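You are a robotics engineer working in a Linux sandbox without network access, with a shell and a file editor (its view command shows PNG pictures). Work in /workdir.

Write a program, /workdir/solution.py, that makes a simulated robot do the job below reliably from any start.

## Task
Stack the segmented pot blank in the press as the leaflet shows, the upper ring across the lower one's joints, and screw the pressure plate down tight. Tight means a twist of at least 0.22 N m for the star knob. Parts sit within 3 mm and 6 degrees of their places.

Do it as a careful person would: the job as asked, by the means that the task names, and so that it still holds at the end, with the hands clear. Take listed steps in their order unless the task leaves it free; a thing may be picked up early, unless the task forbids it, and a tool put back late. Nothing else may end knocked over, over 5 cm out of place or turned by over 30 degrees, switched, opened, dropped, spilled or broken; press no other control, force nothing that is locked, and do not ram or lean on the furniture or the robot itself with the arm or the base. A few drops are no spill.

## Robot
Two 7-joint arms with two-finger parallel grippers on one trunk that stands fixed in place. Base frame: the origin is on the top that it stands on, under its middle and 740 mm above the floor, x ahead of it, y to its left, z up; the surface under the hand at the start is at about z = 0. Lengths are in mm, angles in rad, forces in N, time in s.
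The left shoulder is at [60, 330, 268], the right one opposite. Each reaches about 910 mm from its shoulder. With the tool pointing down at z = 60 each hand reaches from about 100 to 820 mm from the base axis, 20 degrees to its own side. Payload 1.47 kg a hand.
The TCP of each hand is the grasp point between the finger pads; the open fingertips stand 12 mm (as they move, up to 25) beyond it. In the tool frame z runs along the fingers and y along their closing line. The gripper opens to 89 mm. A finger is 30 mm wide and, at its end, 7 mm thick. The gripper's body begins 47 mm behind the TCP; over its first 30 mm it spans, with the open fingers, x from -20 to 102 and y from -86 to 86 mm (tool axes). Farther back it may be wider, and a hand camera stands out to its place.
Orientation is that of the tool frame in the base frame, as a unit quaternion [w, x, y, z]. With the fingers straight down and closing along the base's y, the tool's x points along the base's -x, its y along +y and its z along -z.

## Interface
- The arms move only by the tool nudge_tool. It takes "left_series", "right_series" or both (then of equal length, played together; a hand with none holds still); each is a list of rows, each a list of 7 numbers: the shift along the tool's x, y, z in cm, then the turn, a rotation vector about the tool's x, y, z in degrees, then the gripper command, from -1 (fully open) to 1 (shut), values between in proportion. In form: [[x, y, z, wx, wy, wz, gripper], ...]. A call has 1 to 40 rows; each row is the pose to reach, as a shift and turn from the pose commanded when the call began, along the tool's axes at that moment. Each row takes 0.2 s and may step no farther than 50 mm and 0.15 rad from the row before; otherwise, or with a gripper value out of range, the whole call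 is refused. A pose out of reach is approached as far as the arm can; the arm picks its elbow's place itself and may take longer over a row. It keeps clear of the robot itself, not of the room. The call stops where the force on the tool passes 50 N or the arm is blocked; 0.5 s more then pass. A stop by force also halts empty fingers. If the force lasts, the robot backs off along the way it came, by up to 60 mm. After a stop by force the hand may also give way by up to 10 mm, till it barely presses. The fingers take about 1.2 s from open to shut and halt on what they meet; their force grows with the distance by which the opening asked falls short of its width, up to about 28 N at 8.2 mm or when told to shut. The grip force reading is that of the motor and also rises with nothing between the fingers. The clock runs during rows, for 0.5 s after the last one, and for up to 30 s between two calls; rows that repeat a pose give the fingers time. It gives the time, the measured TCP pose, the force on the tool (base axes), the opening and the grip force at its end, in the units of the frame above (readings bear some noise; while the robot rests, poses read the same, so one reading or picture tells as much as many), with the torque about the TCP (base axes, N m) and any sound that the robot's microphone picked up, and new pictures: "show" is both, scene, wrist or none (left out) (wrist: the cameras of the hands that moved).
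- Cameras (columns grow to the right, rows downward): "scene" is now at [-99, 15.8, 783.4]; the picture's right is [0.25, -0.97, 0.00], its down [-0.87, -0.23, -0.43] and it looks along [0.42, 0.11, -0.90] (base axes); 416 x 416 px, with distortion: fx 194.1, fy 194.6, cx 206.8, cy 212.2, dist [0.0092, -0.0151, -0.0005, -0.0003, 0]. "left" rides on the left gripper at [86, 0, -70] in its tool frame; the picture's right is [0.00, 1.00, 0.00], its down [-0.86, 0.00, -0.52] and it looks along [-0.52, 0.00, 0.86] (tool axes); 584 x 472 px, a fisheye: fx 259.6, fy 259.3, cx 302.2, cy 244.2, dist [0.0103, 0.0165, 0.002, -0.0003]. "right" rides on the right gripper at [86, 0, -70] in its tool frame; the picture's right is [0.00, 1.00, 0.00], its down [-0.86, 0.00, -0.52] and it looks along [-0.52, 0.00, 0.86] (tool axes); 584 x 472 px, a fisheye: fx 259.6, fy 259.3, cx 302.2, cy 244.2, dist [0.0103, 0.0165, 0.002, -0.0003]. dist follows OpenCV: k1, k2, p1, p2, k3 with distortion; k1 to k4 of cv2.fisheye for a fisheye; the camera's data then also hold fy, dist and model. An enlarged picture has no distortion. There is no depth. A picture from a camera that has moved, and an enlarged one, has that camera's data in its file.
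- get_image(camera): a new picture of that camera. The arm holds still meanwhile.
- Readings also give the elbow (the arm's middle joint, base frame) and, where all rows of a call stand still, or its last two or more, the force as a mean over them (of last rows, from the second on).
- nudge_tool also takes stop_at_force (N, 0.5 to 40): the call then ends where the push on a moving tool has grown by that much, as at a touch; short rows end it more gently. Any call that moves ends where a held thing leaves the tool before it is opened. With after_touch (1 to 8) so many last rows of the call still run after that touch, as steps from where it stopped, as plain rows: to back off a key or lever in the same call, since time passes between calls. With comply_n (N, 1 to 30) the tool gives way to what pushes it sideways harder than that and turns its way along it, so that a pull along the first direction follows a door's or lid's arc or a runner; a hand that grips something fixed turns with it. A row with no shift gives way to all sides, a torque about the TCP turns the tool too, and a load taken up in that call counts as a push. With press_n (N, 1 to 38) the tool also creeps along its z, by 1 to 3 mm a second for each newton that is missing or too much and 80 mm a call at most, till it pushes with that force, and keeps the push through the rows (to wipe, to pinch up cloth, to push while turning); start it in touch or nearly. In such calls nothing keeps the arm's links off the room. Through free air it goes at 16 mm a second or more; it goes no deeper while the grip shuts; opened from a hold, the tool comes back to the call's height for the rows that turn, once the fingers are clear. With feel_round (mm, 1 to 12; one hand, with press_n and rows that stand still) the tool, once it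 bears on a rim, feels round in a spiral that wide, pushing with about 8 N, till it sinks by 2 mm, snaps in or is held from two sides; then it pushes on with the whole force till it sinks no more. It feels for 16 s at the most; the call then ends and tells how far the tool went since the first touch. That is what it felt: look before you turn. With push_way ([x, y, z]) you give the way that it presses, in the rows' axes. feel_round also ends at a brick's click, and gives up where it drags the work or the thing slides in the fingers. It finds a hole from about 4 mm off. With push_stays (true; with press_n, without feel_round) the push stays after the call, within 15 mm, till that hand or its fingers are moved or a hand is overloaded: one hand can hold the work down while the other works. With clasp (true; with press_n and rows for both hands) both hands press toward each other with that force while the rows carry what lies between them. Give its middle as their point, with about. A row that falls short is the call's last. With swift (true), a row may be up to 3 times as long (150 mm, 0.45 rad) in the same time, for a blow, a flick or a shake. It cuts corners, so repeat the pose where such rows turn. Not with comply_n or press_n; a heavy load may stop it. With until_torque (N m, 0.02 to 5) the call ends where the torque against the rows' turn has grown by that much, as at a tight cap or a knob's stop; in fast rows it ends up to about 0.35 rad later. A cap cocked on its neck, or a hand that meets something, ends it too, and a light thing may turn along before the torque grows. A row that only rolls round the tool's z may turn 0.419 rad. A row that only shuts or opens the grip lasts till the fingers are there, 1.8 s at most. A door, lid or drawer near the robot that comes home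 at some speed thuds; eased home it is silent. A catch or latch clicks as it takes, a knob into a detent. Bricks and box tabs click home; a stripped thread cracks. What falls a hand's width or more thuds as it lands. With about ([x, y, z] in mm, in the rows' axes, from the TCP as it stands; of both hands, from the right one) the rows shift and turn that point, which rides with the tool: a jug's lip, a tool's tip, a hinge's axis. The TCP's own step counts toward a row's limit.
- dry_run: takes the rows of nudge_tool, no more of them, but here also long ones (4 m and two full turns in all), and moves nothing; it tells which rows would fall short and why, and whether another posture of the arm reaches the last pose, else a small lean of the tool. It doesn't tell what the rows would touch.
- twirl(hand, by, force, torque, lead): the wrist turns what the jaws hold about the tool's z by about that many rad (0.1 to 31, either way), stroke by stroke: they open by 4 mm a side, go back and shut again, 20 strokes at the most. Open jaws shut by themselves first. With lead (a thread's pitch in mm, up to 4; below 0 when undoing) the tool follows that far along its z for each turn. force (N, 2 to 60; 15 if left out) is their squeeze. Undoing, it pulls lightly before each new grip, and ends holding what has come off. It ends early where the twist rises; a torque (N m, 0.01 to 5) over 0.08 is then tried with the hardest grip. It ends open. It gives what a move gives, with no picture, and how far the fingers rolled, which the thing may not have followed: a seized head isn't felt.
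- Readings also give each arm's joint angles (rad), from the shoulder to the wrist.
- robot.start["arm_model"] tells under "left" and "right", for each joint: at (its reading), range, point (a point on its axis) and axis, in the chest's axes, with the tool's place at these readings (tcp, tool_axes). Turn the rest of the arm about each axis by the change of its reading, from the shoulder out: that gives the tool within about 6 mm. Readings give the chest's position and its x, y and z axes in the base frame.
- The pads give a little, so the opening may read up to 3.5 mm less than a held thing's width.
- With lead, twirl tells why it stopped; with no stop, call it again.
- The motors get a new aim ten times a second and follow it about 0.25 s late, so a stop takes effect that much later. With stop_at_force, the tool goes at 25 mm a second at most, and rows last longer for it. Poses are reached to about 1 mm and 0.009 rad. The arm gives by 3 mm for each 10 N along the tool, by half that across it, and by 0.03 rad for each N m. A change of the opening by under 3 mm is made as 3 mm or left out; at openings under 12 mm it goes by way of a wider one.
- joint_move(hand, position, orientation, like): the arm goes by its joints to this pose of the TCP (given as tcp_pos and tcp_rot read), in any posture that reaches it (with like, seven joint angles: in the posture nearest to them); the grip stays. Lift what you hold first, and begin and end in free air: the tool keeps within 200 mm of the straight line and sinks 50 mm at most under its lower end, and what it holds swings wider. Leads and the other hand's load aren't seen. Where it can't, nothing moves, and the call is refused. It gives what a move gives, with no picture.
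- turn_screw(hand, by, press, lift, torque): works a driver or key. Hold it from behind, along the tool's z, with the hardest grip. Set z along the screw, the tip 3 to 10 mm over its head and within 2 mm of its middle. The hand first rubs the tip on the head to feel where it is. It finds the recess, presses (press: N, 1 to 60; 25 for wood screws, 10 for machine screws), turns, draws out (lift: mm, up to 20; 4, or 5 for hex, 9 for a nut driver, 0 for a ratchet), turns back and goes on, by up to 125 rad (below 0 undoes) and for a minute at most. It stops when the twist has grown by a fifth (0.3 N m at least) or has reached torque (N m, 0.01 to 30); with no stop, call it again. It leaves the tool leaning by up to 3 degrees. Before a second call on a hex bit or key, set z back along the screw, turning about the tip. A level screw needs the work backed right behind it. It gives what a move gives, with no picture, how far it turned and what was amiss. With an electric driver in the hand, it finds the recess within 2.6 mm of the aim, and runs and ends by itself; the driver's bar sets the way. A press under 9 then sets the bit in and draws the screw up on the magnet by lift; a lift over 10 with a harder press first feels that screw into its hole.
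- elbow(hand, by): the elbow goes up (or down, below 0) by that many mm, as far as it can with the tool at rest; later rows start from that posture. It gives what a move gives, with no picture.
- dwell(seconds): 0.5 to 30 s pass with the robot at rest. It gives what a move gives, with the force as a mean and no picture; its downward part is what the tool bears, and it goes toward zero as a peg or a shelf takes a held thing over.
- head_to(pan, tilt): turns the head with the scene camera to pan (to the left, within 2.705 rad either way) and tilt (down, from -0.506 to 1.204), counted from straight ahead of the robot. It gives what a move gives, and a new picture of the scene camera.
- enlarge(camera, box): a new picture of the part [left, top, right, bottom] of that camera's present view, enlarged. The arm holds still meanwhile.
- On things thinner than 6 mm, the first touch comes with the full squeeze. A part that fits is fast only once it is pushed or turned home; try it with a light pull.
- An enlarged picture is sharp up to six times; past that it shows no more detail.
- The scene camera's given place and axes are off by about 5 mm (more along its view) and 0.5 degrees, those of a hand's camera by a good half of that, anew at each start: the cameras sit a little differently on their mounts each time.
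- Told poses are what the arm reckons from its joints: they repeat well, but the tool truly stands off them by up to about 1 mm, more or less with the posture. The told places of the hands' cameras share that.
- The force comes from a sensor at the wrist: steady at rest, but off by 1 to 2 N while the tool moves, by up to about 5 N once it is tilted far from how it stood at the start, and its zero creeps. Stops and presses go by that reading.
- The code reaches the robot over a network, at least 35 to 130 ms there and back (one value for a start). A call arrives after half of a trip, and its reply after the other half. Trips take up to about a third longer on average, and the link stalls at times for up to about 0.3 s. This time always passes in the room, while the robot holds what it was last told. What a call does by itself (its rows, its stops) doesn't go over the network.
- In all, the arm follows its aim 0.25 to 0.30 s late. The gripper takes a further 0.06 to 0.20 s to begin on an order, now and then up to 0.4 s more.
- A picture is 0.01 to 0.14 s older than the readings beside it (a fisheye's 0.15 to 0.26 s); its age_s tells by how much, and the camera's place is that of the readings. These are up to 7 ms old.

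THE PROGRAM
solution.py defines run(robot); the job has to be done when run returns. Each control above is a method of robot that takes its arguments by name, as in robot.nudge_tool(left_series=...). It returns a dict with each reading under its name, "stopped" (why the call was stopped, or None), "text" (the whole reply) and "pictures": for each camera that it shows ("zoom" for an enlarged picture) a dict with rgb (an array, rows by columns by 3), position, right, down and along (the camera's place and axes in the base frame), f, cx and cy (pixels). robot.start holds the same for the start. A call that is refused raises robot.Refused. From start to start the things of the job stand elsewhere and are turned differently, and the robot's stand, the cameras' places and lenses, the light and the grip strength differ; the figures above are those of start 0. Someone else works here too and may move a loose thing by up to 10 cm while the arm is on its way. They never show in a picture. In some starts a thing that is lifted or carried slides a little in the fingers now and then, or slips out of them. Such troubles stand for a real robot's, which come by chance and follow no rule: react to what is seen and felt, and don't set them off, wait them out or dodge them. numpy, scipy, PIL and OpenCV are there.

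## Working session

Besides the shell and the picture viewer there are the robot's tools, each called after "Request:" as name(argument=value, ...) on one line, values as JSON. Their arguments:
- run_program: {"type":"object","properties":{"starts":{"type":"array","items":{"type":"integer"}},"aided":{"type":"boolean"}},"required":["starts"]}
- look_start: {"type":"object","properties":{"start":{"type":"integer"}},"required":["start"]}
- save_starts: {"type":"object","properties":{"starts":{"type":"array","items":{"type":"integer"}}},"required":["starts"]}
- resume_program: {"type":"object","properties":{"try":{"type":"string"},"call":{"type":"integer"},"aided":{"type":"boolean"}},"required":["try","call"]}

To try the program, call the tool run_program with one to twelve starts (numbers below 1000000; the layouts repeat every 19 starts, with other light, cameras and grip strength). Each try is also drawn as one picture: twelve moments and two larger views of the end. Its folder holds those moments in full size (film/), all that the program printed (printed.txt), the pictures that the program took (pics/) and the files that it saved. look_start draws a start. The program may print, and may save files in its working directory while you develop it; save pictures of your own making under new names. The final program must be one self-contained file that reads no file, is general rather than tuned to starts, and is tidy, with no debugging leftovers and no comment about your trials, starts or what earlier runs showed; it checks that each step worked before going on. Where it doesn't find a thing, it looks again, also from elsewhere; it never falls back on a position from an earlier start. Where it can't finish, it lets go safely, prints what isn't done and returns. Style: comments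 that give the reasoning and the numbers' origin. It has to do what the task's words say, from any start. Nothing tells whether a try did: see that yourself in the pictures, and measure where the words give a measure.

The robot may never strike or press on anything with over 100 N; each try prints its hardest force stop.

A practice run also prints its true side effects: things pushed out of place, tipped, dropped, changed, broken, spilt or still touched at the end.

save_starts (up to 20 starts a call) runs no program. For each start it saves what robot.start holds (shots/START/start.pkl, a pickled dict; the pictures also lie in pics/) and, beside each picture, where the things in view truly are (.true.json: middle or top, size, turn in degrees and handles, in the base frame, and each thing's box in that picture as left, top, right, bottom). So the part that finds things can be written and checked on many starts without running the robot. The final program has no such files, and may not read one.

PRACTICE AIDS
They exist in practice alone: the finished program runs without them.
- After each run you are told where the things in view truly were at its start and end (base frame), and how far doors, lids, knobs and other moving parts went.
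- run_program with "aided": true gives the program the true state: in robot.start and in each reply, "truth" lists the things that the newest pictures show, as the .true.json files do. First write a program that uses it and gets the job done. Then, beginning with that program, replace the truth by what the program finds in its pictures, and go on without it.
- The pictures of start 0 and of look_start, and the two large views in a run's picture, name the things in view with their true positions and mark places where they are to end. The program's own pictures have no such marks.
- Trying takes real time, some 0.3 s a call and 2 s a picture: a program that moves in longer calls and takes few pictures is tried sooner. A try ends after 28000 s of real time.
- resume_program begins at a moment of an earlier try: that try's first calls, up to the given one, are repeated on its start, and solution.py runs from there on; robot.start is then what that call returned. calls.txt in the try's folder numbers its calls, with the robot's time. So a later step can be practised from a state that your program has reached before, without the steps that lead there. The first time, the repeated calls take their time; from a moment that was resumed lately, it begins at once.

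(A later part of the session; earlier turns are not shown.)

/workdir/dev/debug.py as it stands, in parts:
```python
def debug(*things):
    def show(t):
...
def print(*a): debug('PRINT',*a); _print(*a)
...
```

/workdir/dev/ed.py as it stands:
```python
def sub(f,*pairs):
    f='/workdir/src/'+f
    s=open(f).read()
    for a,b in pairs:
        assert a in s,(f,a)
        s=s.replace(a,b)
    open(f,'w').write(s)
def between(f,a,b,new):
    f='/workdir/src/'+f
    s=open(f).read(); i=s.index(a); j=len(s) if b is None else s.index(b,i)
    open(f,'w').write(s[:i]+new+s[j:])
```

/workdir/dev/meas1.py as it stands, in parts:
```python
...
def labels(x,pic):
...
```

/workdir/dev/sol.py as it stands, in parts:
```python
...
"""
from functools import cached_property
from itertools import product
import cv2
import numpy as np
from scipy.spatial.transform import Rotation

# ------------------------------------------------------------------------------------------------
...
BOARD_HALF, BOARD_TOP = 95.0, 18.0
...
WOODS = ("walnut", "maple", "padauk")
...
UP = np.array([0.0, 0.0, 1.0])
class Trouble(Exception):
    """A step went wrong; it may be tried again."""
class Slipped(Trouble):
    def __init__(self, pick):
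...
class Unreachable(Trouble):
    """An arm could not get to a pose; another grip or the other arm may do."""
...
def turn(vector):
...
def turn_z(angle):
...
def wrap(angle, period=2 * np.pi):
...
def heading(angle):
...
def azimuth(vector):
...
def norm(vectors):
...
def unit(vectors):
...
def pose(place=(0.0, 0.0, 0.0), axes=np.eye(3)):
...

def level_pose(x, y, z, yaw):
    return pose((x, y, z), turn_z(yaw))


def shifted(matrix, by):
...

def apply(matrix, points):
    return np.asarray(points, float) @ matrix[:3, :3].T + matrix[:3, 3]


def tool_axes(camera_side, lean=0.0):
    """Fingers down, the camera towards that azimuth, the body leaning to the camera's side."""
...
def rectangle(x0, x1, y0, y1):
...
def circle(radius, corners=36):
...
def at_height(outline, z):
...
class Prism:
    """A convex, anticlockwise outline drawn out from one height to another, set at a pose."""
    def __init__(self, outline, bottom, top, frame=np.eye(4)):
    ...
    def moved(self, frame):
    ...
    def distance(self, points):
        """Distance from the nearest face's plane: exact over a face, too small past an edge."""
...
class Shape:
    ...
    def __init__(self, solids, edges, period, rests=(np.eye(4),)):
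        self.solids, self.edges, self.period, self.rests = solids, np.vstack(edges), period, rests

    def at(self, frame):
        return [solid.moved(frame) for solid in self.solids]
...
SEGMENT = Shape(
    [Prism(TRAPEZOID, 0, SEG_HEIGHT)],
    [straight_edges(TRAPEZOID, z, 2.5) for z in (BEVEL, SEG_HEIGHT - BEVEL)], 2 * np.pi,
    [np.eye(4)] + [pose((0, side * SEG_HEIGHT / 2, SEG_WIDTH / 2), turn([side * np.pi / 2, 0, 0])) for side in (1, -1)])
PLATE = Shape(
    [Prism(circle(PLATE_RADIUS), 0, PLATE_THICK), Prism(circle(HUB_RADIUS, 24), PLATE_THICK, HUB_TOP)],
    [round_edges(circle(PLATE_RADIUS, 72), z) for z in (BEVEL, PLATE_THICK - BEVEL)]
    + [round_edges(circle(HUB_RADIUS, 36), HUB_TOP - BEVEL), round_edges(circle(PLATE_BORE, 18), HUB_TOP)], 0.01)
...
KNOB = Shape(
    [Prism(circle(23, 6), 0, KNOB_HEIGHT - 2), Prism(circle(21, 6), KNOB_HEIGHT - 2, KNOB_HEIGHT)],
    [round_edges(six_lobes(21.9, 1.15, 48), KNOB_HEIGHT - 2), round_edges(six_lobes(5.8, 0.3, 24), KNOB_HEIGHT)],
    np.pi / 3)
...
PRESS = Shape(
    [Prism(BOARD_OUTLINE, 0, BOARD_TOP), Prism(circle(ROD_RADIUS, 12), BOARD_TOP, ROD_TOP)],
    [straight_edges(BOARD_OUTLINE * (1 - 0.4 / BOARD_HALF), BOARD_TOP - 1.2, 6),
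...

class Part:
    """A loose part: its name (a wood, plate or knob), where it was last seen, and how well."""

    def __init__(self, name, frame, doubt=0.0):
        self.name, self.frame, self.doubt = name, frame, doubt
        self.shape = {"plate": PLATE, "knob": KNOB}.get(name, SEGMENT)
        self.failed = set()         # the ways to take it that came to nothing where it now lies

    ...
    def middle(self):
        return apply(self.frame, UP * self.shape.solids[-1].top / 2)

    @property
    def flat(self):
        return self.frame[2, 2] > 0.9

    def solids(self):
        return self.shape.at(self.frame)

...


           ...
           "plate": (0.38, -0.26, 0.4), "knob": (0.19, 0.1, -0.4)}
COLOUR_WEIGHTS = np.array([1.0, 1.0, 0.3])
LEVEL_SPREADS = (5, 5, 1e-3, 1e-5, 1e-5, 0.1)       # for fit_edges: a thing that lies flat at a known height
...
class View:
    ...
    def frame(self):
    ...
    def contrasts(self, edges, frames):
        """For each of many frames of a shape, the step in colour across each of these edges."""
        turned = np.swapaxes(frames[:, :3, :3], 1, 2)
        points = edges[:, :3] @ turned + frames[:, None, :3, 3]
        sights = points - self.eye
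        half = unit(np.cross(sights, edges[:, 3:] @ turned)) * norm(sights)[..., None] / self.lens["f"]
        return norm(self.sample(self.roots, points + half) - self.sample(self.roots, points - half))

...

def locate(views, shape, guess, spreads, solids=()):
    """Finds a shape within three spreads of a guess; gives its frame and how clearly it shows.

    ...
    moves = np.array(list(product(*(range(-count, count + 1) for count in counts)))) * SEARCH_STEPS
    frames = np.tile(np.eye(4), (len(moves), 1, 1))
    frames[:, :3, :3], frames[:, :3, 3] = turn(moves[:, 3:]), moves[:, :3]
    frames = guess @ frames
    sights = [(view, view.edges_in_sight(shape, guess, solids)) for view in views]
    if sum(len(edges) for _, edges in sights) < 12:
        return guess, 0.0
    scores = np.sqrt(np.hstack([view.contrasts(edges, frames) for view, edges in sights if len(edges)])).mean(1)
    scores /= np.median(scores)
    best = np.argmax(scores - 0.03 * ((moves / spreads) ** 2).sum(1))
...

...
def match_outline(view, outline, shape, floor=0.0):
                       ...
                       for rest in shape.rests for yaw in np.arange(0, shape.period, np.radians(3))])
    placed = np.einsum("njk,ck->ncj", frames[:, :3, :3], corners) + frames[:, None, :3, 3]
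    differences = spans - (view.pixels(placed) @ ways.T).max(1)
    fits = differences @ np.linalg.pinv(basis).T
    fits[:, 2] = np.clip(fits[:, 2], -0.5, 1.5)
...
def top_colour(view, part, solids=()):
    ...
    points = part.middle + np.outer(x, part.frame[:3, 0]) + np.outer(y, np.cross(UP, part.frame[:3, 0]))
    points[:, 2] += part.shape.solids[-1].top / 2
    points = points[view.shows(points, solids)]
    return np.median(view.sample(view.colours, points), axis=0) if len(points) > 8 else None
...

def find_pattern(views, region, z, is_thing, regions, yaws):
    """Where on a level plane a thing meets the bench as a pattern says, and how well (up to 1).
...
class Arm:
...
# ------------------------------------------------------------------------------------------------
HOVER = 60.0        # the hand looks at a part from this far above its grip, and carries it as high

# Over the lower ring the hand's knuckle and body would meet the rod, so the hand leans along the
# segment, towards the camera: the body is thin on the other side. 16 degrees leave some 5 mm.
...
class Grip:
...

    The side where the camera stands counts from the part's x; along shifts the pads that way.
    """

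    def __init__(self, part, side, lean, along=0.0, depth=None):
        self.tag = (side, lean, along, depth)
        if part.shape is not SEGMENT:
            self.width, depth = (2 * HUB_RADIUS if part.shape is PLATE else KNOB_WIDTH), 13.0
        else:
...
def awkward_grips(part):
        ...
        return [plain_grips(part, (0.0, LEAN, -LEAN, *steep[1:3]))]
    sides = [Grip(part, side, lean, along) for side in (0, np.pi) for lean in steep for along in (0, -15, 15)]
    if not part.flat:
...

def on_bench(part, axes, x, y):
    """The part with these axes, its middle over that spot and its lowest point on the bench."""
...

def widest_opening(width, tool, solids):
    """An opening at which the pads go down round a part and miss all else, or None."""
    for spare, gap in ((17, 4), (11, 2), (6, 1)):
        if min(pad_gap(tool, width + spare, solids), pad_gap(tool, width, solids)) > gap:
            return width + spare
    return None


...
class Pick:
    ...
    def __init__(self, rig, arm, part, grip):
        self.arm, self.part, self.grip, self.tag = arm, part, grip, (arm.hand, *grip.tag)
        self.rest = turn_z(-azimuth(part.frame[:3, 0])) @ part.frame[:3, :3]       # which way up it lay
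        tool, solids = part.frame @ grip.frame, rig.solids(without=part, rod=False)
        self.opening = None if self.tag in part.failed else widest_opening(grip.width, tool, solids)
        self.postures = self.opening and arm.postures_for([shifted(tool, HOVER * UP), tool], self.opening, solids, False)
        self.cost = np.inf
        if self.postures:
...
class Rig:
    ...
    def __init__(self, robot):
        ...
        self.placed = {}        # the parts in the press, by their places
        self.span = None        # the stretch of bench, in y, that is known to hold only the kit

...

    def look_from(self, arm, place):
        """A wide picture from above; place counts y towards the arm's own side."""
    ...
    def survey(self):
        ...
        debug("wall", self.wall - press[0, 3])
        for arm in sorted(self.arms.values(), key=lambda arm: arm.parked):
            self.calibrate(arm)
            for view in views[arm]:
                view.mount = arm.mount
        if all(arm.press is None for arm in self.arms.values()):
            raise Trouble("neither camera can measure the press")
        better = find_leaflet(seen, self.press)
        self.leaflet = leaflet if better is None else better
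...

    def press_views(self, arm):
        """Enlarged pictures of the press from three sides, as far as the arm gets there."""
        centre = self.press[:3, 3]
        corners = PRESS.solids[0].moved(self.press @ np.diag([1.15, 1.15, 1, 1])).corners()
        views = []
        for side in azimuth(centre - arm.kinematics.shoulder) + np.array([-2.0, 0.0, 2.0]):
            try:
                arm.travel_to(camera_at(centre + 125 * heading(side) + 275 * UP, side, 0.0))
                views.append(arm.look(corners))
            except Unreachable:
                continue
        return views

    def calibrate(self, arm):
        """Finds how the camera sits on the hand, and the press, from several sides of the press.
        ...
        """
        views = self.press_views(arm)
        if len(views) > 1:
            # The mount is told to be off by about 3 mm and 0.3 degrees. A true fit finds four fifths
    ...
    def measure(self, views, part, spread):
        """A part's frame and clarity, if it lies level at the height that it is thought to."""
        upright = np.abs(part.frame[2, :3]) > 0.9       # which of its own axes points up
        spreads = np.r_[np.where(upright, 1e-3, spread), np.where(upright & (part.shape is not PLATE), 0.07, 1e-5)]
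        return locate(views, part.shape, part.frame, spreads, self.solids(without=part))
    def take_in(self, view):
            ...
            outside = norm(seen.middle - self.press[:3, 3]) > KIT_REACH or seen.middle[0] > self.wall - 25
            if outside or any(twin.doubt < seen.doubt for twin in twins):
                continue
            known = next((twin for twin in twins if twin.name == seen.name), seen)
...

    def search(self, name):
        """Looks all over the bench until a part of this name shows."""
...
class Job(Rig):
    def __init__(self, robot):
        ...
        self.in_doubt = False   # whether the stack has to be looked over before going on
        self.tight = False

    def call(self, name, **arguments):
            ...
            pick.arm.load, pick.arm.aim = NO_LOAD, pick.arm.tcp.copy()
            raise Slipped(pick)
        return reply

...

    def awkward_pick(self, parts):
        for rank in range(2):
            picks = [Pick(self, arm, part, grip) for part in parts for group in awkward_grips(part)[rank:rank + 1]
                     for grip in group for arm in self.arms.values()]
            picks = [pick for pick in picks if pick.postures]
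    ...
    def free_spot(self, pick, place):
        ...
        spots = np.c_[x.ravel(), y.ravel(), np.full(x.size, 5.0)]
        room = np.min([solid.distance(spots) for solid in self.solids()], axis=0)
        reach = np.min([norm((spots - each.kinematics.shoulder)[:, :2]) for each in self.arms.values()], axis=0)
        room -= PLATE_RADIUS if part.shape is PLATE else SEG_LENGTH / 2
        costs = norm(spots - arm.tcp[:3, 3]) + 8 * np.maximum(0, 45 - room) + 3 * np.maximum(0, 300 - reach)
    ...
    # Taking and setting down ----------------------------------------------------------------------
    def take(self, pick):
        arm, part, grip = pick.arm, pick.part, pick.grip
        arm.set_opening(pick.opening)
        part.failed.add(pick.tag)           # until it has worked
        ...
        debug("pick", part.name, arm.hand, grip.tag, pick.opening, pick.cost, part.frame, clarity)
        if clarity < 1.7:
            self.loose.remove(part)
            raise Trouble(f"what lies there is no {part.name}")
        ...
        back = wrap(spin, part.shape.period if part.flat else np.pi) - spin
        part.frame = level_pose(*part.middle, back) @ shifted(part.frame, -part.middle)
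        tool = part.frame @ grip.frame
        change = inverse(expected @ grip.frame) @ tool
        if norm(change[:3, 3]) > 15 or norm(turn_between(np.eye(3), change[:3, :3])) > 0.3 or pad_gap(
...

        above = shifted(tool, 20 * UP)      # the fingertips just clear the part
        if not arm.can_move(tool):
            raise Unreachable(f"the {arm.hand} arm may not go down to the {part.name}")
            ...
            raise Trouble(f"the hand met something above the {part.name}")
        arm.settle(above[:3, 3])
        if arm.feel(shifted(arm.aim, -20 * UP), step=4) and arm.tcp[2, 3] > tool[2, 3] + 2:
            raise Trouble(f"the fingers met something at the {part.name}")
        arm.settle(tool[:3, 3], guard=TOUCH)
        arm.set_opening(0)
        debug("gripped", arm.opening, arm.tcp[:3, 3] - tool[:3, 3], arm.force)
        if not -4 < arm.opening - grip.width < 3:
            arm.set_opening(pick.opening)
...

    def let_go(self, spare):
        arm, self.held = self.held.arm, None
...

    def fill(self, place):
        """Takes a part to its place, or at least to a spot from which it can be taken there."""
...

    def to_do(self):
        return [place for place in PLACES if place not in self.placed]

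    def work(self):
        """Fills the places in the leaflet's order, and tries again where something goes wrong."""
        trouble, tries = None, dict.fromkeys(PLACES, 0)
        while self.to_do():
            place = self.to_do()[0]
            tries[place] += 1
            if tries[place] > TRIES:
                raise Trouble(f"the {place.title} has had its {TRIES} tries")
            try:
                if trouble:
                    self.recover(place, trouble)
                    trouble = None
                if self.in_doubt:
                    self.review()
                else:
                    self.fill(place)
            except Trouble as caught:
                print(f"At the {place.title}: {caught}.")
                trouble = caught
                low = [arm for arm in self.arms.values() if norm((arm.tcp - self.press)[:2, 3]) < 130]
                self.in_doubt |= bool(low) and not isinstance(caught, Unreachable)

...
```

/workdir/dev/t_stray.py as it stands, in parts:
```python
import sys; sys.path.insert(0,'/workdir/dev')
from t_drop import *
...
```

```bash
cd /workdir && cp -r src /workdir/dev/src_019 && cat > /tmp/e.py <<'E'
import sys; sys.path.insert(0,'/workdir/dev')
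from ed import *
sub('10_geometry.py',
("import numpy as np\n","import numpy as np\nfrom scipy.ndimage import gaussian_filter, map_coordinates\n"),
('''def level_pose(x''','''def poses(moves):
    """Many poses, from rows of a shift and a rotation vector."""
    matrices = np.tile(np.eye(4), (len(moves), 1, 1))
    matrices[:, :3, :3], matrices[:, :3, 3] = turn(moves[:, 3:]), moves[:, :3]
    return matrices


def level_pose(x'''),
('''def apply(matrix, points):
    return np.asarray(points, float) @ matrix[:3, :3].T + matrix[:3, 3]
''','''def turned_about(point, vector, matrix):
    return pose(point, turn(vector)) @ shifted(matrix, -point)


def apply(matrix, points):
    return np.asarray(points, float) @ matrix[:3, :3].T + matrix[:3, 3]


def apply_each(matrices, points):
    return points @ np.swapaxes(matrices[:, :3, :3], 1, 2) + matrices[:, None, :3, 3]
'''))
sub('15_shapes.py',
('''        self.solids, self.edges, self.period, self.rests = solids, np.vstack(edges), period, rests
''','''        self.solids, self.edges, self.period, self.rests = solids, np.vstack(edges), period, rests
        self.middle = UP * solids[-1].top / 2
'''),
('''    def __init__(self, name, frame, doubt=0.0):
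        self.name, self.frame, self.doubt = name, frame, doubt
        self.shape = {"plate": PLATE, "knob": KNOB}.get(name, SEGMENT)
''','''    def __init__(self, name, frame, doubt=0.0, stray=False):
        self.name, self.frame, self.doubt, self.shape = name, frame, doubt, shape_of(name)
        self.stray = stray          # whether it fell and came to lie on or against something
'''),
('''class Part:''','''def shape_of(name):
    return {"plate": PLATE, "knob": KNOB}.get(name, SEGMENT)


class Part:'''),
('''        return apply(self.frame, UP * self.shape.solids[-1].top / 2)
''','''        return apply(self.frame, self.shape.middle)
'''),
('''        return self.frame[2, 2] > 0.9

''','''        return self.shape is not SEGMENT or self.frame[2, 2] > abs(self.frame[2, 1])

    @property
    def up(self):
        """The way that its uppermost face looks."""
        axis = self.frame[:3, 2 if self.flat else 1]
        return axis * np.sign(axis[2])

    def levelled(self):
        righting = unit(np.cross(self.up, UP)) * np.arccos(min(self.up[2], 1.0))
        return Part(self.name, turned_about(self.middle, righting, self.frame))

'''))
sub('20_vision.py',
('''        turned = np.swapaxes(frames[:, :3, :3], 1, 2)
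        points = edges[:, :3] @ turned + frames[:, None, :3, 3]
        sights = points - self.eye
        half = unit(np.cross(sights, edges[:, 3:] @ turned)) * norm(sights)[..., None] / self.lens["f"]
''','''        points = apply_each(frames, edges[:, :3])
        sights, directions = points - self.eye, edges[:, 3:] @ np.swapaxes(frames[:, :3, :3], 1, 2)
        half = unit(np.cross(sights, directions)) * norm(sights)[..., None] / self.lens["f"]
'''),
('''def locate(views''','''def edge_scorer(views, shape, guess, solids):
    """A function that rates frames near the guess by the contrast along their edges; None if too few show."""
    sights = [(view, view.edges_in_sight(shape, guess, solids)) for view in views]
    sights = [(view, edges) for view, edges in sights if len(edges)]
    if sum(len(edges) for _, edges in sights) < 12:
        return None
    return lambda frames: np.sqrt(np.hstack([view.contrasts(edges, frames) for view, edges in sights])).mean(1)


def locate(views'''),
('''    frames = np.tile(np.eye(4), (len(moves), 1, 1))
    frames[:, :3, :3], frames[:, :3, 3] = turn(moves[:, 3:]), moves[:, :3]
    frames = guess @ frames
    sights = [(view, view.edges_in_sight(shape, guess, solids)) for view in views]
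    if sum(len(edges) for _, edges in sights) < 12:
        return guess, 0.0
    scores = np.sqrt(np.hstack([view.contrasts(edges, frames) for view, edges in sights if len(edges)])).mean(1)
''','''    frames, by_edges = guess @ poses(moves), edge_scorer(views, shape, guess, solids)
    if by_edges is None:
        return guess, 0.0
    scores = by_edges(frames)
'''),
('''    placed = np.einsum("njk,ck->ncj", frames[:, :3, :3], corners) + frames[:, None, :3, 3]
    differences = spans - (view.pixels(placed) @ ways.T).max(1)
''','''    differences = spans - (view.pixels(apply_each(frames, corners)) @ ways.T).max(1)
'''),
("    points[:, 2] += part.shape.solids[-1].top / 2\n","    points += part.shape.middle\n"),
('''def find_pattern(''','''def colour_votes(views, name, alike, solids, points):
    """How far the pictures agree that each point lies in a part of this name, from -2 to 1.

    What the known parts of that name account for, or the solids hide, counts neither way. Shade is
    deep between things, so brightness counts little.
    """
    others = [colour for other, colour in COLOURS.items() if other != name] + [BENCH_COLOUR, PAPER_COLOUR]
    votes = []
    for view in views:
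        own, *misfits = (norm((view.colours - colour) * [1, 1, 0.1]) for colour in (COLOURS[name], *others))
        lead = np.clip((np.min(misfits, axis=0) - own) / 0.05, -1, 1).astype(np.float32)
        votes.append(view.sample(np.where(view.cover(alike, 2), np.minimum(lead, 0), lead), points))
    votes = np.array(votes)
    near = gaussian_filter(votes.max(0), 3) > -0.97         # elsewhere the costly tests would change nothing
    votes[:, near] *= [view.shows(points[near], solids) for view in views]
    votes[:, near] -= np.min([solid.distance(points[near]) for solid in solids], axis=0) < -1
    return votes.mean(0)


def anneal(rate, frames, shape, steps, random):
    """Scatters copies of the frames by each step in turn, and keeps those that rate best, the best first."""
    for step in steps:
        moves = poses(random.normal(size=(1000, 6)) * step * SEARCH_STEPS * [1, 1, 1, 2, 1, 1])
        frames = frames[random.integers(len(frames), size=1000)] @ pose(shape.middle) @ moves @ pose(-shape.middle)
        frames = frames[np.argsort(-rate(frames))[:25]]
    return frames


def find_stray(views, name, alike, solids, centre):
    """A part that lies anyhow within 180 mm of the centre, from pictures of several sides; or None.

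    Its bulk has to fill the room where the pictures agree on its colour, and its edges to lie on
    edges. Both ratings add up to 1.9 or more for a part, and to 1.7 at most for shadows and labels.
    """
    shape, random, cell = shape_of(name), np.random.default_rng(0), 3.0
    grid = np.r_[centre[:2] - 180, 0] + cell * np.moveaxis(np.mgrid[:121, :121, :34], 0, -1)
    votes = colour_votes(views, name, alike, solids, grid)
    seeds = grid.reshape(-1, 3)[np.argsort(-gaussian_filter(votes, 2.5, mode="constant", cval=-1).ravel())[:600]]
    corners = shape.solids[0].corners()
    inside = random.uniform(corners.min(0), corners.max(0), (150, 3))
    inside = inside[shape.solids[0].distance(inside) < 0]

    def by_colour(frames):
        cells = (apply_each(frames, inside) - grid[0, 0, 0]) / cell
        return map_coordinates(votes, np.moveaxis(cells, 2, 0), order=1, cval=-2).mean(1)

    best, highest = None, 1.75
    for _ in range(8):
        frames = poses(np.c_[random.choice(seeds, 1000), random.normal(size=(1000, 3)) * 2]) @ pose(-shape.middle)
        frames = anneal(by_colour, frames, shape, (1, 4, 3, 2.5, 2), random)
        for steps in ((2.5, 2, 1.5), (1.2, 0.8, 0.5, 0.3)):
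            by_edges = edge_scorer(views, shape, frames[0], solids) or (lambda frames: np.zeros(len(frames)))
            frames = anneal(lambda frames: by_colour(frames) + by_edges(frames), frames, shape, steps, random)
        colour, edges = by_colour(frames[:1])[0], by_edges(frames[:1])[0]
        if colour > 0 and colour + edges > highest:
            best, highest = Part(name, frames[0], stray=True), colour + edges
    if best and best.frame[2, 2] < 0:           # either face may count as the top
        best.frame = turned_about(best.middle, np.pi * best.frame[:3, 1], best.frame)
    return best


def find_pattern('''),
('''COLOUR_WEIGHTS =''','''BENCH_COLOUR, PAPER_COLOUR = (0.0, 0.0, 0.0), (0.2, 0.05, 0.7)
COLOUR_WEIGHTS ='''))
sub('50_plan.py',
('''        self.tag = (side, lean, along, depth)
''','''        self.tag, part = (side, lean, along, depth), part.levelled()
'''),
('''def widest_opening(width, tool, solids):
    """An opening at which the pads go down round a part and miss all else, or None."""
    for spare, gap in ((17, 4), (11, 2), (6, 1)):
        if min(pad_gap(tool, width + spare, solids), pad_gap(tool, width, solids)) > gap:
            return width + spare
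    return None
''','''def hand_gap(tool, opening, solid):
    balls = hand_balls(opening)
    return (solid.distance(apply(tool, balls[:, :3])) - balls[:, 3]).min()


def widest_opening(width, tools, solids, rod):
    """An opening at which the hand gets round a part by way of these poses and misses all else, or None."""
    for spare, gap in ((17, 4), (11, 2), (6, 1)):
        # At the knuckles, which pass closest to the rod, the balls stand 5 mm proud of the hand.
        if all(pad_gap(tool, opening, [*solids, rod]) > gap and hand_gap(tool, opening, rod) > -5
               for tool in tools for opening in (width + spare, width)):
            return width + spare
    return None


def way_down(part, grip):
    """The tool's poses on its way to a part: where it looks, with the fingertips just clear, at the grip."""
    tool = part.frame @ grip.frame
    above = shifted(tool, 20 * part.up)
    return shifted(above, (HOVER - 20) * UP), above, tool
'''),
('''        self.rest = turn_z(-azimuth(part.frame[:3, 0])) @ part.frame[:3, :3]       # which way up it lay
        tool, solids = part.frame @ grip.frame, rig.solids(without=part, rod=False)
        self.opening = None if self.tag in part.failed else widest_opening(grip.width, tool, solids)
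        self.postures = self.opening and arm.postures_for([shifted(tool, HOVER * UP), tool], self.opening, solids, False)
''','''        axes = part.levelled().frame[:3, :3]
        self.rest = turn_z(-azimuth(axes[:, 0])) @ axes         # which way up it lay
        tools, solids, rod = way_down(part, grip), rig.solids(without=part, rod=False), PRESS.at(rig.press)[1]
        self.opening = None if self.tag in part.failed else widest_opening(grip.width, tools[1:], solids, rod)
        self.postures = self.opening and arm.postures_for(tools[::2], self.opening, solids, False)
'''))
sub('60_bench.py',
('''        self.span = None ''','''        self.fell_at = None     # where the hand was when a part last slipped
        self.span = None '''),
('''    def press_views(self, arm):
        """Enlarged pictures of the press from three sides, as far as the arm gets there."""
        centre = self.press[:3, 3]
        corners = PRESS.solids[0].moved(self.press @ np.diag([1.15, 1.15, 1, 1])).corners()
''','''    def close_views(self, arm, centre, half=BOARD_HALF + 15):
        """Enlarged pictures of a square of bench from three sides, as far as the arm gets there."""
        corners = Prism(rectangle(-half, half, -half, half), 0, BOARD_TOP, pose(centre, self.press[:3, :3])).corners()
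'''),
('''    def calibrate(self, arm):''','''    def views_round(self, centre, **options):
        """An arm that has at least two close views of that spot, and those views."""
        for arm in sorted(self.arms.values(), key=lambda arm: arm.parked):
            views = [] if arm.press is None else self.close_views(arm, centre, **options)
            if len(views) > 1:
                return arm, views
        raise Unreachable("neither camera gets a close look")

    def calibrate(self, arm):'''),
("        views = self.press_views(arm)\n","        views = self.close_views(arm, self.press[:3, 3])\n"),
('''        """A part's frame and clarity, if it lies level at the height that it is thought to."""
        upright = np.abs(part.frame[2, :3]) > 0.9       # which of its own axes points up
''','''        """A part's frame and clarity, if it lies in the plane that it is thought to."""
        upright = np.abs(part.up @ part.frame[:3, :3]) > 0.9        # which of its own axes points up
'''),
('''            if outside or any(twin.doubt < seen.doubt for twin in twins):
''','''            # A piece of the plate's rim can pass for a segment, and a stray for a part that lies level.
            if outside or any(twin.doubt < seen.doubt or twin.stray or twin.shape is PLATE and seen.shape is not PLATE
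                              for twin in twins):
'''))
between('60_bench.py','    def search(self',None,'''    def to_do(self):
        return [place for place in PLACES if place not in self.placed]

    def short_of(self, name):
        return len(self.lying(name)) < sum(place.name == name for place in self.to_do())

    def search(self, name):
        """Looks for a part that is not accounted for: all over the bench, then closely where it may have fallen."""
        for place in SURVEY + FURTHER_SURVEY:
            for arm in sorted(self.arms.values(), key=lambda arm: arm.parked):
                with suppress(Unreachable):
                    self.take_in(self.look_from(arm, place))
                if not self.short_of(name):
                    return
        for centre in [self.press[:3, 3]] + ([] if self.fell_at is None else [self.fell_at * [1, 1, 0]]):
            with suppress(Unreachable):
                alike = [solid for part in (*self.loose, *self.placed.values()) if part.name == name
                         for solid in part.solids()]
                stray = find_stray(self.views_round(centre, half=160)[1], name, alike, self.solids(), centre)
                debug("stray", name, centre, stray and stray.frame)
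                if stray:
                    self.loose.append(stray)
                    return
''')
sub('60_bench.py',('''            try:
                arm.travel_to(camera_at(centre + 125 * heading(side) + 275 * UP, side, 0.0))
                views.append(arm.look(corners))
            except Unreachable:
                continue
''','''            with suppress(Unreachable):
                arm.travel_to(camera_at(centre + 125 * heading(side) + 275 * UP, side, 0.0))
                views.append(arm.look(corners))
'''))
sub('10_geometry.py',("from functools","from contextlib import suppress\nfrom functools"))
sub('70_job.py',
('''        self.tight = False
''','''        self.sought = set()     # the names that a search has not made up, since the last fall
        self.tight = False
'''),
('''            raise Slipped(pick)
''','''            self.fell_at, self.sought = pick.arm.tcp[:3, 3], set()
            raise Slipped(pick)
'''),
("        if clarity < 1.7:\n","        if clarity < (1.7 if part.middle[2] < BOARD_TOP else 1.4):\n"),
('''        part.frame = level_pose(*part.middle, back) @ shifted(part.frame, -part.middle)
        tool = part.frame @ grip.frame
''','''        part.frame = turned_about(part.middle, back * part.up, part.frame)
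        _, above, tool = way_down(part, grip)
'''),
('''        above = shifted(tool, 20 * UP)      # the fingertips just clear the part
''',''),
("        if arm.feel(shifted(arm.aim, -20 * UP), step=4)","        if arm.feel(shifted(arm.aim, (tool - above)[:3, 3]), step=4)"),
('''        for arm in sorted(self.arms.values(), key=lambda arm: arm.parked):
            views = [] if arm.press is None else self.press_views(arm)
            if len(views) > 1:
                break
        else:
            raise Trouble("the stack cannot be seen")
''','''        arm, views = self.views_round(self.press[:3, 3])
'''),
('''    def to_do(self):
        return [place for place in PLACES if place not in self.placed]

''',''),
)
between('70_job.py','    def fill(self','    def work(self','''    def clear_away(self, stray):
        pick = self.awkward_pick([stray])
        if pick is None:
            self.loose.remove(stray)        # to be looked for afresh
            raise Trouble(f"the fallen {stray.name} cannot be taken")
        self.take(pick)
        self.put_aside(None)

    def fill(self, place):
        """Takes a part to its place, or at least to a spot from which it can be taken there."""
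        parts = self.lying(place.name)
        if not parts:
            self.sought.discard(place.name)
            raise Trouble(f"no {place.name} is to be found")
        parts = [part for part in parts if part.frame[2, 3] > BOARD_TOP - 1] or parts      # clear the press first
        direct = self.direct_pick(parts, place)
        awkward = None if direct and direct.cost < CRAMPED else self.awkward_pick(parts)
        if direct and not (awkward and awkward.cost < direct.cost - 2):
            self.take(direct)
            {"plate": self.seat_plate, "knob": self.seat_knob}.get(place.name, self.seat_segment)(place)
        elif awkward:
            self.take(awkward)
            self.put_aside(place)
        else:
            for part in parts:
                part.failed.clear()
            raise Trouble(f"no {place.name} can be taken")

    def next_step(self, place):
        """A part that is not accounted for may lie in the press, so it is found and cleared away first."""
        missing = [name for name in COLOURS if self.short_of(name) and name not in self.sought]
        strays = [part for part in self.loose if part.stray]
        if strays:
            self.clear_away(strays[0])
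        elif missing:
            self.search(missing[0])
            if self.short_of(missing[0]):
                self.sought.add(missing[0])
        elif self.in_doubt:
            self.review()
        else:
            self.fill(place)

''')
sub('70_job.py',('''                if self.in_doubt:
                    self.review()
                else:
                    self.fill(place)
''','''                self.next_step(place)
'''))
E
python /tmp/e.py && dev/build.sh dev/debug.py && cat > dev/t_stray4.py <<'E'
import sys; sys.path.insert(0,'/workdir/dev')
from t_drop import *
from t_stray import rig_of
import sol
sol.debug=lambda *a:None
def describe(f,t):
    p=Part('walnut',f); return 'err %s yaw %.0f tilt %.0f/%d'%(np.round(p.middle-t['centre'],1),np.degrees(wrap(azimuth(f[:3,0])-np.radians(t['yaw']),np.pi)),np.degrees(np.arccos(abs(f[2,2]))),min(t['tilt'],180-t['tilt']))
part=int(sys.argv[1])
for i,D in enumerate(cases()):
    if i%2!=part: continue
    job=rig_of(D); V=views_of(D)
    for name in WOODS:
        U=[t for t in unknown(D) if t['name'].startswith(name)]
        if U and name!=D['name']: continue
        same=[s for p in [*job.loose,*job.placed.values()] if p.name==name for s in p.solids()]; t0=time.time()
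        p=find_stray(V,name,same,job.solids(),job.press[:3,3]); t1=time.time(); s=''
        if p and U:
            job.loose.append(p); k=job.awkward_pick([p]); job.loose.remove(p)
            s='NO PICK' if k is None else '%s %s open %d cost %.1f'%(k.arm.hand,np.round(np.array(k.grip.tag,float),2),k.opening,k.cost)
        if U or p: print('POS' if U else 'neg',name,D['file'][18:-4],'z',U and U[0]['centre'][2],'%.0f+%.0fs'%(t1-t0,time.time()-t1),p and (describe(p.frame,U[0]) if U else (p.middle-job.press[:3,3]).round()),s)
E
(OMP_NUM_THREADS=1 python dev/t_stray4.py 0 > /tmp/a.txt 2>&1 & OMP_NUM_THREADS=1 python dev/t_stray4.py 1 > /tmp/b.txt 2>&1; wait); cat /tmp/a.txt /tmp/b.txt | sort -k5 -n
```

```text
neg maple start13/drop0 z [] 11+0s [160. 103.  33.] 
neg maple start8/drop0 z [] 8+0s [165. 150.  82.] 
POS maple start1/drop1 z 11.0 11+2s err [-0.3  0.1  0.2] yaw 1 tilt 2/0 left [ 1.57  0.   -6.     nan] open 82 cost 1.2
POS maple start15/drop2 z 11.0 10+0s None 
POS maple start5/drop2 z 11.0 9+2s err [-1.4  1.2  0. ] yaw 1 tilt 1/0 left [ 0.  0.  0. nan] open 41 cost 0.0
POS maple start8/drop1 z 11.0 10+2s err [-0.1  0.2  0.3] yaw 0 tilt 3/0 right [  3.14   0.   -15.      nan] open 41 cost 0.6
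POS padauk start15/drop1 z 11.0 5+0s None 
POS padauk start3/drop2 z 11.0 6+2s err [-0.2  0.2 -0.1] yaw 0 tilt 1/0 left [  0.   0. -15.  nan] open 41 cost 0.0
POS padauk start8/drop2 z 11.0 5+1s err [-3.2 -2.  13. ] yaw 11 tilt 31/0 left [ 3.14  0.52 15.     nan] open 41 cost 0.5
POS walnut start1/drop0 z 11.0 10+2s err [0.6 0.  0. ] yaw 1 tilt 1/0 right [  0.   0. -15.  nan] open 41 cost 0.0
POS walnut start12/drop2 z 11.0 8+2s err [-144.1 -173.3   -0.2] yaw -43 tilt 1/0 right [  0.   0. -15.  nan] open 41 cost 0.0
POS walnut start8/drop0 z 11.0 8+2s err [ 0.5 -0.6 -0.6] yaw -1 tilt 1/0 right [ 1.57  0.   -6.     nan] open 88 cost 0.0
POS maple start0/drop1 z 12.0 10+0s err [-2.1  0.2  1.7] yaw 0 tilt 76/90 left [3.14 0.   0.   6.  ] open 39 cost 0.5
POS maple start12/drop0 z 12.0 10+0s err [0.9 1.8 3.5] yaw -1 tilt 74/90 left [3.14 0.   0.   6.  ] open 39 cost 0.2
POS maple start13/drop1 z 12.0 10+2s err [-0.9  2.2  9.9] yaw -5 tilt 83/90 left [ 0.    0.79 15.     nan] open 39 cost 0.1
POS maple start9/drop2 z 12.0 10+0s err [ 1.1 -1.3 11.2] yaw -18 tilt 73/90 left [0. 0. 0. 6.] open 39 cost 2.4
POS padauk start12/drop1 z 12.0 5+0s None 
POS padauk start7/drop0 z 12.0 7+1s err [ 0.7 -0.8  0.3] yaw -0 tilt 87/90 NO PICK
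POS walnut start15/drop0 z 12.0 8+0s None 
POS walnut start3/drop1 z 12.0 9+2s err [-0.2  0.3 -0.1] yaw -0 tilt 89/90 NO PICK
POS walnut start9/drop0 z 12.0 9+0s None 
POS maple start7/drop1 z 34.0 10+1s err [ 1.  -0.9  0.1] yaw 1 tilt 88/90 left [  3.14  -0.52 -15.      nan] open 39 cost 0.4
POS padauk start13/drop0 z 34.0 6+1s err [ 0.1 -1.  -1.7] yaw -0 tilt 90/90 left [  3.14   0.   -15.      nan] open 39 cost 0.0
POS walnut start13/drop2 z 34.0 9+0s err [-1.7  5.2  4.3] yaw -1 tilt 67/90 left [3.14 0.   0.   6.  ] open 39 cost 0.0
POS maple start3/drop0 z 45.0 8+0s None 
POS padauk start0/drop2 z 45.0 6+1s err [-0.7 -0.1 -1.2] yaw -1 tilt 83/81 right [ 0.    0.52 15.     nan] open 28 cost 1.7
POS padauk start9/drop1 z 51.0 6+1s err [-0.2 -0.2 -0.1] yaw 0 tilt 1/0 right [  3.14   0.   -15.      nan] open 41 cost 0.0
POS walnut start5/drop1 z 51.0 8+1s err [0.2 0.4 0.3] yaw 1 tilt 2/0 right [-1.57  0.    6.     nan] open 88 cost 0.0
```

```bash
cd /workdir && cat > /tmp/e.py <<'E'
import sys; sys.path.insert(0,'/workdir/dev')
from ed import *
sub('20_vision.py',
('''    corners = shape.solids[0].corners()
    inside = random.uniform(corners.min(0), corners.max(0), (150, 3))
    inside = inside[shape.solids[0].distance(inside) < 0]

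    def by_colour(frames):
        cells = (apply_each(frames, inside) - grid[0, 0, 0]) / cell
        return map_coordinates(votes, np.moveaxis(cells, 2, 0), order=1, cval=-2).mean(1)
''','''    inside = shape.middle + np.vstack([share * (shape.edges[::step, :3] - shape.middle)
                                       for share, step in ((0.92, 2), (0.5, 6))])

    def by_colour(frames):
        cells = (apply_each(frames, inside) - grid[0, 0, 0]) / cell
        return map_coordinates(votes, np.moveaxis(cells, 2, 0), order=1, cval=-2).mean(1)

    def by_height(frames):
        return -GRAV * apply_each(frames, shape.middle[None])[:, 0, 2]       # things come to rest low
'''),
("            frames = anneal(lambda frames: by_colour(frames) + by_edges(frames), frames, shape, steps, random)\n",
 "            frames = anneal(lambda frames: by_colour(frames) + by_edges(frames) + by_height(frames),\n                            frames, shape, steps, random)\n"),
('''        colour, edges = by_colour(frames[:1])[0], by_edges(frames[:1])[0]
        if colour > 0 and colour + edges > highest:
            best, highest = Part(name, frames[0], stray=True), colour + edges
''','''        colour, edges, height = (rate(frames[:1])[0] for rate in (by_colour, by_edges, by_height))
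        LOG.append((colour + edges + height, colour, edges, frames[0]))
        if colour > -0.2 and colour + edges + height > highest:
            best, highest = Part(name, frames[0], stray=True), colour + edges + height
'''),("best, highest = None, 1.75","best, highest = None, 1.3"),
("def find_stray(","LOG=[]; GRAV=0.01\ndef find_stray("))
E
python /tmp/e.py && dev/build.sh dev/debug.py && cat > dev/t_stray4.py <<'E'
import sys; sys.path.insert(0,'/workdir/dev')
from t_drop import *
from t_stray import rig_of
import sol
sol.debug=lambda *a:None
sol.GRAV=float(os.environ.get('G',0.01))
def describe(f,t):
    p=Part('walnut',f); return 'err %s yaw %.0f tilt %.0f/%d'%(np.round(p.middle-t['centre'],1),np.degrees(wrap(azimuth(f[:3,0])-np.radians(t['yaw']),np.pi)),np.degrees(np.arccos(abs(f[2,2]))),min(t['tilt'],180-t['tilt']))
part=int(sys.argv[1])
for i,D in enumerate(cases()):
    if i%2!=part: continue
    job=rig_of(D); V=views_of(D)
    for name in WOODS:
        U=[t for t in unknown(D) if t['name'].startswith(name)]
        if U and (name!=D['name'] or np.abs(np.array(U[0]['centre'])-job.press[:3,3]).max()>162 or len(U)>1): continue
        if not U and name=='padauk': continue
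        same=[s for p in [*job.loose,*job.placed.values()] if p.name==name for s in p.solids()]; t0=time.time()
        sol.LOG.clear()
        p=find_stray(V,name,same,job.solids(),job.press[:3,3]); s=''
        b=max(sol.LOG,key=lambda l:l[0]-9*(l[1]<-.2))
        if U or b[0]>1.1 and b[1]>-.2: print('POS' if U else 'neg',name,D['file'][18:-4],'z',U and U[0]['centre'][2],'%.2f col %.2f edge %.2f'%b[:3],(describe(b[3],U[0]) if U else (Part(name,b[3]).middle-job.press[:3,3]).round()),sum(l[0]>b[0]-.05 for l in sol.LOG))
E
(OMP_NUM_THREADS=1 python dev/t_stray4.py 0 > /tmp/a.txt 2>&1 & OMP_NUM_THREADS=1 python dev/t_stray4.py 1 > /tmp/b.txt 2>&1; wait); cat /tmp/a.txt /tmp/b.txt | sort -k5 -n
```

```text
neg maple start13/drop0 z [] 1.12 col 0.32 edge 1.19 [158. 106.  39.] 1
neg maple start15/drop0 z [] 1.37 col 0.01 edge 1.58 [-79. -16.  22.] 1
POS maple start1/drop1 z 11.0 2.94 col 0.83 edge 2.21 err [ 0.1 -0.  -0.7] yaw 0 tilt 4/0 4
POS maple start5/drop2 z 11.0 2.71 col 0.78 edge 2.03 err [-0.8  1.3 -0.8] yaw 1 tilt 0/0 1
POS maple start8/drop1 z 11.0 2.61 col 0.36 edge 2.35 err [ 0.1  0.5 -0.9] yaw -0 tilt 1/0 5
POS padauk start3/drop2 z 11.0 2.34 col 0.75 edge 1.70 err [-0.1  0.1  0.1] yaw 1 tilt 1/0 7
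POS padauk start8/drop2 z 11.0 1.56 col 0.10 edge 1.62 err [0.7 0.7 4.3] yaw 2 tilt 12/0 1
POS walnut start1/drop0 z 11.0 2.22 col 0.76 edge 1.56 err [ 0.5 -0.3  0.1] yaw -0 tilt 1/0 7
POS walnut start8/drop0 z 11.0 2.31 col 0.82 edge 1.59 err [ 0.8 -0.7 -1.4] yaw 0 tilt 1/0 8
POS maple start0/drop1 z 12.0 2.43 col 0.44 edge 2.12 err [-2.5 -0.5  1.2] yaw 1 tilt 77/90 2
POS maple start12/drop0 z 12.0 2.49 col 0.82 edge 1.81 err [1.2 1.7 2.9] yaw 0 tilt 74/90 7
POS maple start13/drop1 z 12.0 2.55 col 0.68 edge 1.99 err [-1.   1.1  0.2] yaw -0 tilt 89/90 5
POS maple start9/drop2 z 12.0 1.88 col 0.52 edge 1.59 err [ 1.2 -1.5 11.4] yaw -17 tilt 74/90 5
POS padauk start7/drop0 z 12.0 2.33 col 0.92 edge 1.53 err [ 1.6 -1.3 -0.2] yaw -1 tilt 86/90 5
POS walnut start3/drop1 z 12.0 1.90 col 0.64 edge 1.37 err [ 0.2  0.4 -0.4] yaw 0 tilt 87/90 6
POS walnut start9/drop0 z 12.0 1.88 col 0.57 edge 1.44 err [ 0.3  1.3 -0.3] yaw -0 tilt 87/90 2
POS maple start7/drop1 z 34.0 1.73 col 0.55 edge 1.51 err [ 1.1 -0.6 -0.5] yaw 0 tilt 88/90 2
POS padauk start13/drop0 z 34.0 2.05 col 0.88 edge 1.49 err [ 0.2  0.2 -1.6] yaw -0 tilt 90/90 3
POS walnut start13/drop2 z 34.0 1.61 col 0.58 edge 1.35 err [-0.4  1.3 -1.6] yaw -0 tilt 89/90 7
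POS maple start3/drop0 z 45.0 1.52 col 0.16 edge 1.80 err [-0.1  0.2 -0.9] yaw -0 tilt 56/58 5
POS padauk start0/drop2 z 45.0 1.67 col 0.77 edge 1.34 err [-0.1 -0.5 -1.3] yaw -1 tilt 83/81 6
POS padauk start9/drop1 z 51.0 1.85 col 0.77 edge 1.59 err [-0.  -0.2  0. ] yaw -0 tilt 1/0 7
POS walnut start5/drop1 z 51.0 1.47 col 0.67 edge 1.30 err [0.5 0.6 0.2] yaw 2 tilt 1/0 8
```

```bash
cd /workdir && cat > /tmp/e.py <<'E'
import sys; sys.path.insert(0,'/workdir/dev')
from ed import *
between('20_vision.py','LOG=[]; GRAV','def find_pattern(','''def find_stray(views, name, alike, solids, centre):
    """A part that lies anyhow within 180 mm of the centre, from pictures of several sides; or None.

    Its bulk has to fill the room where the pictures agree on its colour, and its edges to lie on
    edges. The two ratings add up to about 2 for a part, and to 1.6 at most for shadows and labels.
    """
    shape, random, cell = shape_of(name), np.random.default_rng(0), 3.0
    grid = np.r_[centre[:2] - 180, 0] + cell * np.moveaxis(np.mgrid[:121, :121, :38], 0, -1)
    votes = colour_votes(views, name, alike, solids, grid)
    seeds = grid.reshape(-1, 3)[np.argsort(-gaussian_filter(votes, 2.5, mode="constant", cval=-1).ravel())[:600]]
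    bulk = shape.middle + np.vstack([share * (shape.edges[::step, :3] - shape.middle)
                                     for share, step in ((0.92, 2), (0.5, 6))])

    def by_colour(frames):
        cells = (apply_each(frames, bulk) - grid[0, 0, 0]) / cell
        return map_coordinates(votes, np.moveaxis(cells, 2, 0), order=1, cval=-2).mean(1)

    def by_all(frames):
        # Pictures from above tell height least well, but things come to rest low.
        return by_colour(frames) + by_edges(frames) - 0.01 * (frames[:, 2, 3] + frames[:, 2, :3] @ shape.middle)

    found = []
    for _ in range(10):
        frames = poses(np.c_[random.choice(seeds, 1000), random.normal(size=(1000, 3)) * 2]) @ pose(-shape.middle)
        frames = anneal(by_colour, frames, shape, (1, 4, 3, 2.5, 2), random)
        for steps in ((2.5, 2, 1.5), (1.2, 0.8, 0.5, 0.3)):
            by_edges = edge_scorer(views, shape, frames[0], solids) or (lambda frames: np.zeros(len(frames)))
            frames = anneal(by_all, frames, shape, steps, random)
        colour, edges, total = (rate(frames[:1])[0] for rate in (by_colour, by_edges, by_all))
        debug("    stray?", colour, edges, total, frames[0])
        if colour > 0 and colour + edges > 1.7:
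            found.append((total, Part(name, frames[0], stray=True)))
    if not found:
        return None
    part = max(found, key=lambda entry: entry[0])[1]
    if part.frame[2, 2] < 0:            # the upper face counts as its top
        part.frame = turned_about(part.middle, np.pi * part.frame[:3, 1], part.frame)
    return part


''')
sub('50_plan.py',
("for along in (0, -15, 15)]","for along in (0, -14, 14, -26, 26)]"),
('''def on_bench(''','''def pressing_grips(part):
    """Ways to stand the shut fingers on a part's top."""
    return [Grip(part, side, lean, 0.0, 0.0) for side in np.arange(8) * np.pi / 4 for lean in (0.0, 0.5, -0.5)]


def on_bench('''),
('''    The side where the camera stands counts from the part's x; along shifts the pads that way.
''','''    The side where the camera stands counts from the part's x; along shifts the pads that way. At
    a depth of 0 the shut fingers only stand on the part.
'''),
('''        if part.shape is not SEGMENT:
            self.width, depth =''','''        if depth == 0:
            self.width, depth = 0.0, -15 * np.sin(abs(lean))        # on the lower corners of the 30 mm wide pads
        elif part.shape is not SEGMENT:
            self.width, depth ='''))
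sub('60_bench.py',
('''    def look_from(''','''    def room_at(self, spots, without=None):
        """How far each spot is from other things, and from the nearer arm's foot."""
        return (np.min([solid.distance(spots) for solid in self.solids(without)], axis=0),
                np.min([norm((spots - arm.kinematics.shoulder)[..., :2]) for arm in self.arms.values()], axis=0))

    def look_from('''))
sub('70_job.py',
('''        room = np.min([solid.distance(spots) for solid in self.solids()], axis=0)
        reach = np.min([norm((spots - each.kinematics.shoulder)[:, :2]) for each in self.arms.values()], axis=0)
''','''        room, reach = self.room_at(spots)
'''),
('''    def awkward_pick(self, parts):
        for rank in range(2):
            picks = [Pick(self, arm, part, grip) for part in parts for group in awkward_grips(part)[rank:rank + 1]
''','''    def awkward_pick(self, parts, groups=awkward_grips):
        for rank in range(2):
            picks = [Pick(self, arm, part, grip) for part in parts for group in groups(part)[rank:rank + 1]
'''),
('''    def take(self, pick):
        arm, part, grip = pick.arm, pick.part, pick.grip
''','''    def approach(self, pick):
        """Takes a close look at the part and brings the fingertips to just above it; gives the grip's pose."""
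        arm, part, grip = pick.arm, pick.part, pick.grip
'''),
('''        arm.settle(above[:3, 3])
        if arm.feel(shifted(arm.aim, (tool - above)[:3, 3]), step=4)''','''        arm.settle(above[:3, 3])
        return tool

    def take(self, pick):
        arm, part, grip = pick.arm, pick.part, pick.grip
        tool = self.approach(pick)
        if arm.feel(shifted(arm.aim, -CLEAR * part.up), step=4)'''),
('''    def let_go(self''','''    def drag(self, parts):
        """Draws a part that the fingers can't get round to where there is more room, under the fingertips."""
        pick = self.awkward_pick(parts, pressing_grips)
        if pick is None:
            for part in parts:
                self.loose.remove(part)         # to be looked for afresh
            raise Trouble(f"no {parts[0].name} can be reached")
        arm, part = pick.arm, pick.part
        self.approach(pick)
        ways = at_height(circle(45, 24), 0.0)
        outline = part.middle + 0.9 * (part.solids()[0].corners() - part.middle)
        room, reach = self.room_at(outline + np.multiply.outer([0.3, 0.6, 1.0], ways)[:, :, None], part)
        room = np.minimum(room, reach - 150).min(2)
        way = ways[np.argmax(np.minimum(room, 40).sum(0) + 5 * np.minimum(room, 0).sum(0))]
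        arm.set_opening(0)
        arm.feel(shifted(arm.aim, -(CLEAR + 5) * part.up), step=2)
        arm.shift(-1.5 * UP)                    # the arm gives 3 mm for 10 N; the pads hold better than the bench
        arm.shift(way, guard=15, step=3)
        debug("dragged", way, arm.force)
        arm.shift(HOVER * UP)
        self.loose.remove(part)
        arm.set_opening(FULL_OPENING)
        self.take_in(arm.look())

    def let_go(self'''),
('''        if pick is None:
            self.loose.remove(stray)        # to be looked for afresh
            raise Trouble(f"the fallen {stray.name} cannot be taken")
        self.take(pick)
        self.put_aside(None)
''','''        if pick:
            self.take(pick)
            self.put_aside(None)
        else:
            self.drag([stray])
        self.in_doubt |= bool(self.placed)
'''),
('''            for part in parts:
                part.failed.clear()
            raise Trouble(f"no {place.name} can be taken")
''','''            self.drag(parts)
'''))
sub('50_plan.py',
("    return [Grip(part, side, lean, 0.0, 0.0) for side in np.arange(8) * np.pi / 4 for lean in (0.0, 0.5, -0.5)]",
 "    return [[Grip(part, side, lean, 0.0, 0.0) for side in np.arange(8) * np.pi / 4] for lean in (0.0, 0.5, -0.5)]"),
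('''    """Ways to stand the shut fingers on a part's top."""''','''    """Groups of ways to stand the shut fingers on a part's top, the best first."""'''),
("    above = shifted(tool, 20 * part.up)\n    return shifted(above, (HOVER - 20) * UP), above, tool","    above = shifted(tool, CLEAR * part.up)\n    return shifted(above, (HOVER - CLEAR) * UP), above, tool"),
("and carries it as high\n","and carries it as high\nCLEAR = 20.0        # this far above the grip, the fingertips are clear of the part\n"))
sub('70_job.py',("        for rank in range(2):","        for rank in range(3):"))
E
python /tmp/e.py && cat > dev/drops2.py <<'E'
_seat=Job.seat_segment
DROPS={}
def _dropping(self,place):
    rng=DROPS.setdefault('rng',np.random.default_rng(int(abs(self.press[0,3]*1000+self.press[1,3]*777))))
    plan=DROPS.setdefault('plan',set(rng.choice(12,4,replace=False).tolist()))
    i=PLACES.index(place)
    if i not in plan: return _seat(self,place)
    plan.remove(i); pick=self.held; arm=pick.arm
    r=rng.choice([rng.uniform(25,75),rng.uniform(75,125)]); a=rng.uniform(0,7)
    for _ in range(20):
        spot=self.press[:3,3]+r*heading(a)+175*UP
        try: arm.travel_to(pose(spot,tool_axes(rng.uniform(0,7),rng.uniform(-.2,.2)))); break
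        except Unreachable: a+=1
    low=110 if r>95 else 150
    arm.shift((low-175)*UP)
    debug('DROP',r,place.title)
    self.let_go(40)
    self.fell_at,self.sought=arm.tcp[:3,3],set()
    raise Slipped(pick)
Job.seat_segment=_dropping
E
dev/build.sh dev/debug.py dev/drops2.py && python -m pyflakes dev/sol.py 2>/dev/null | grep -v debug
```

```text
(no output)
```

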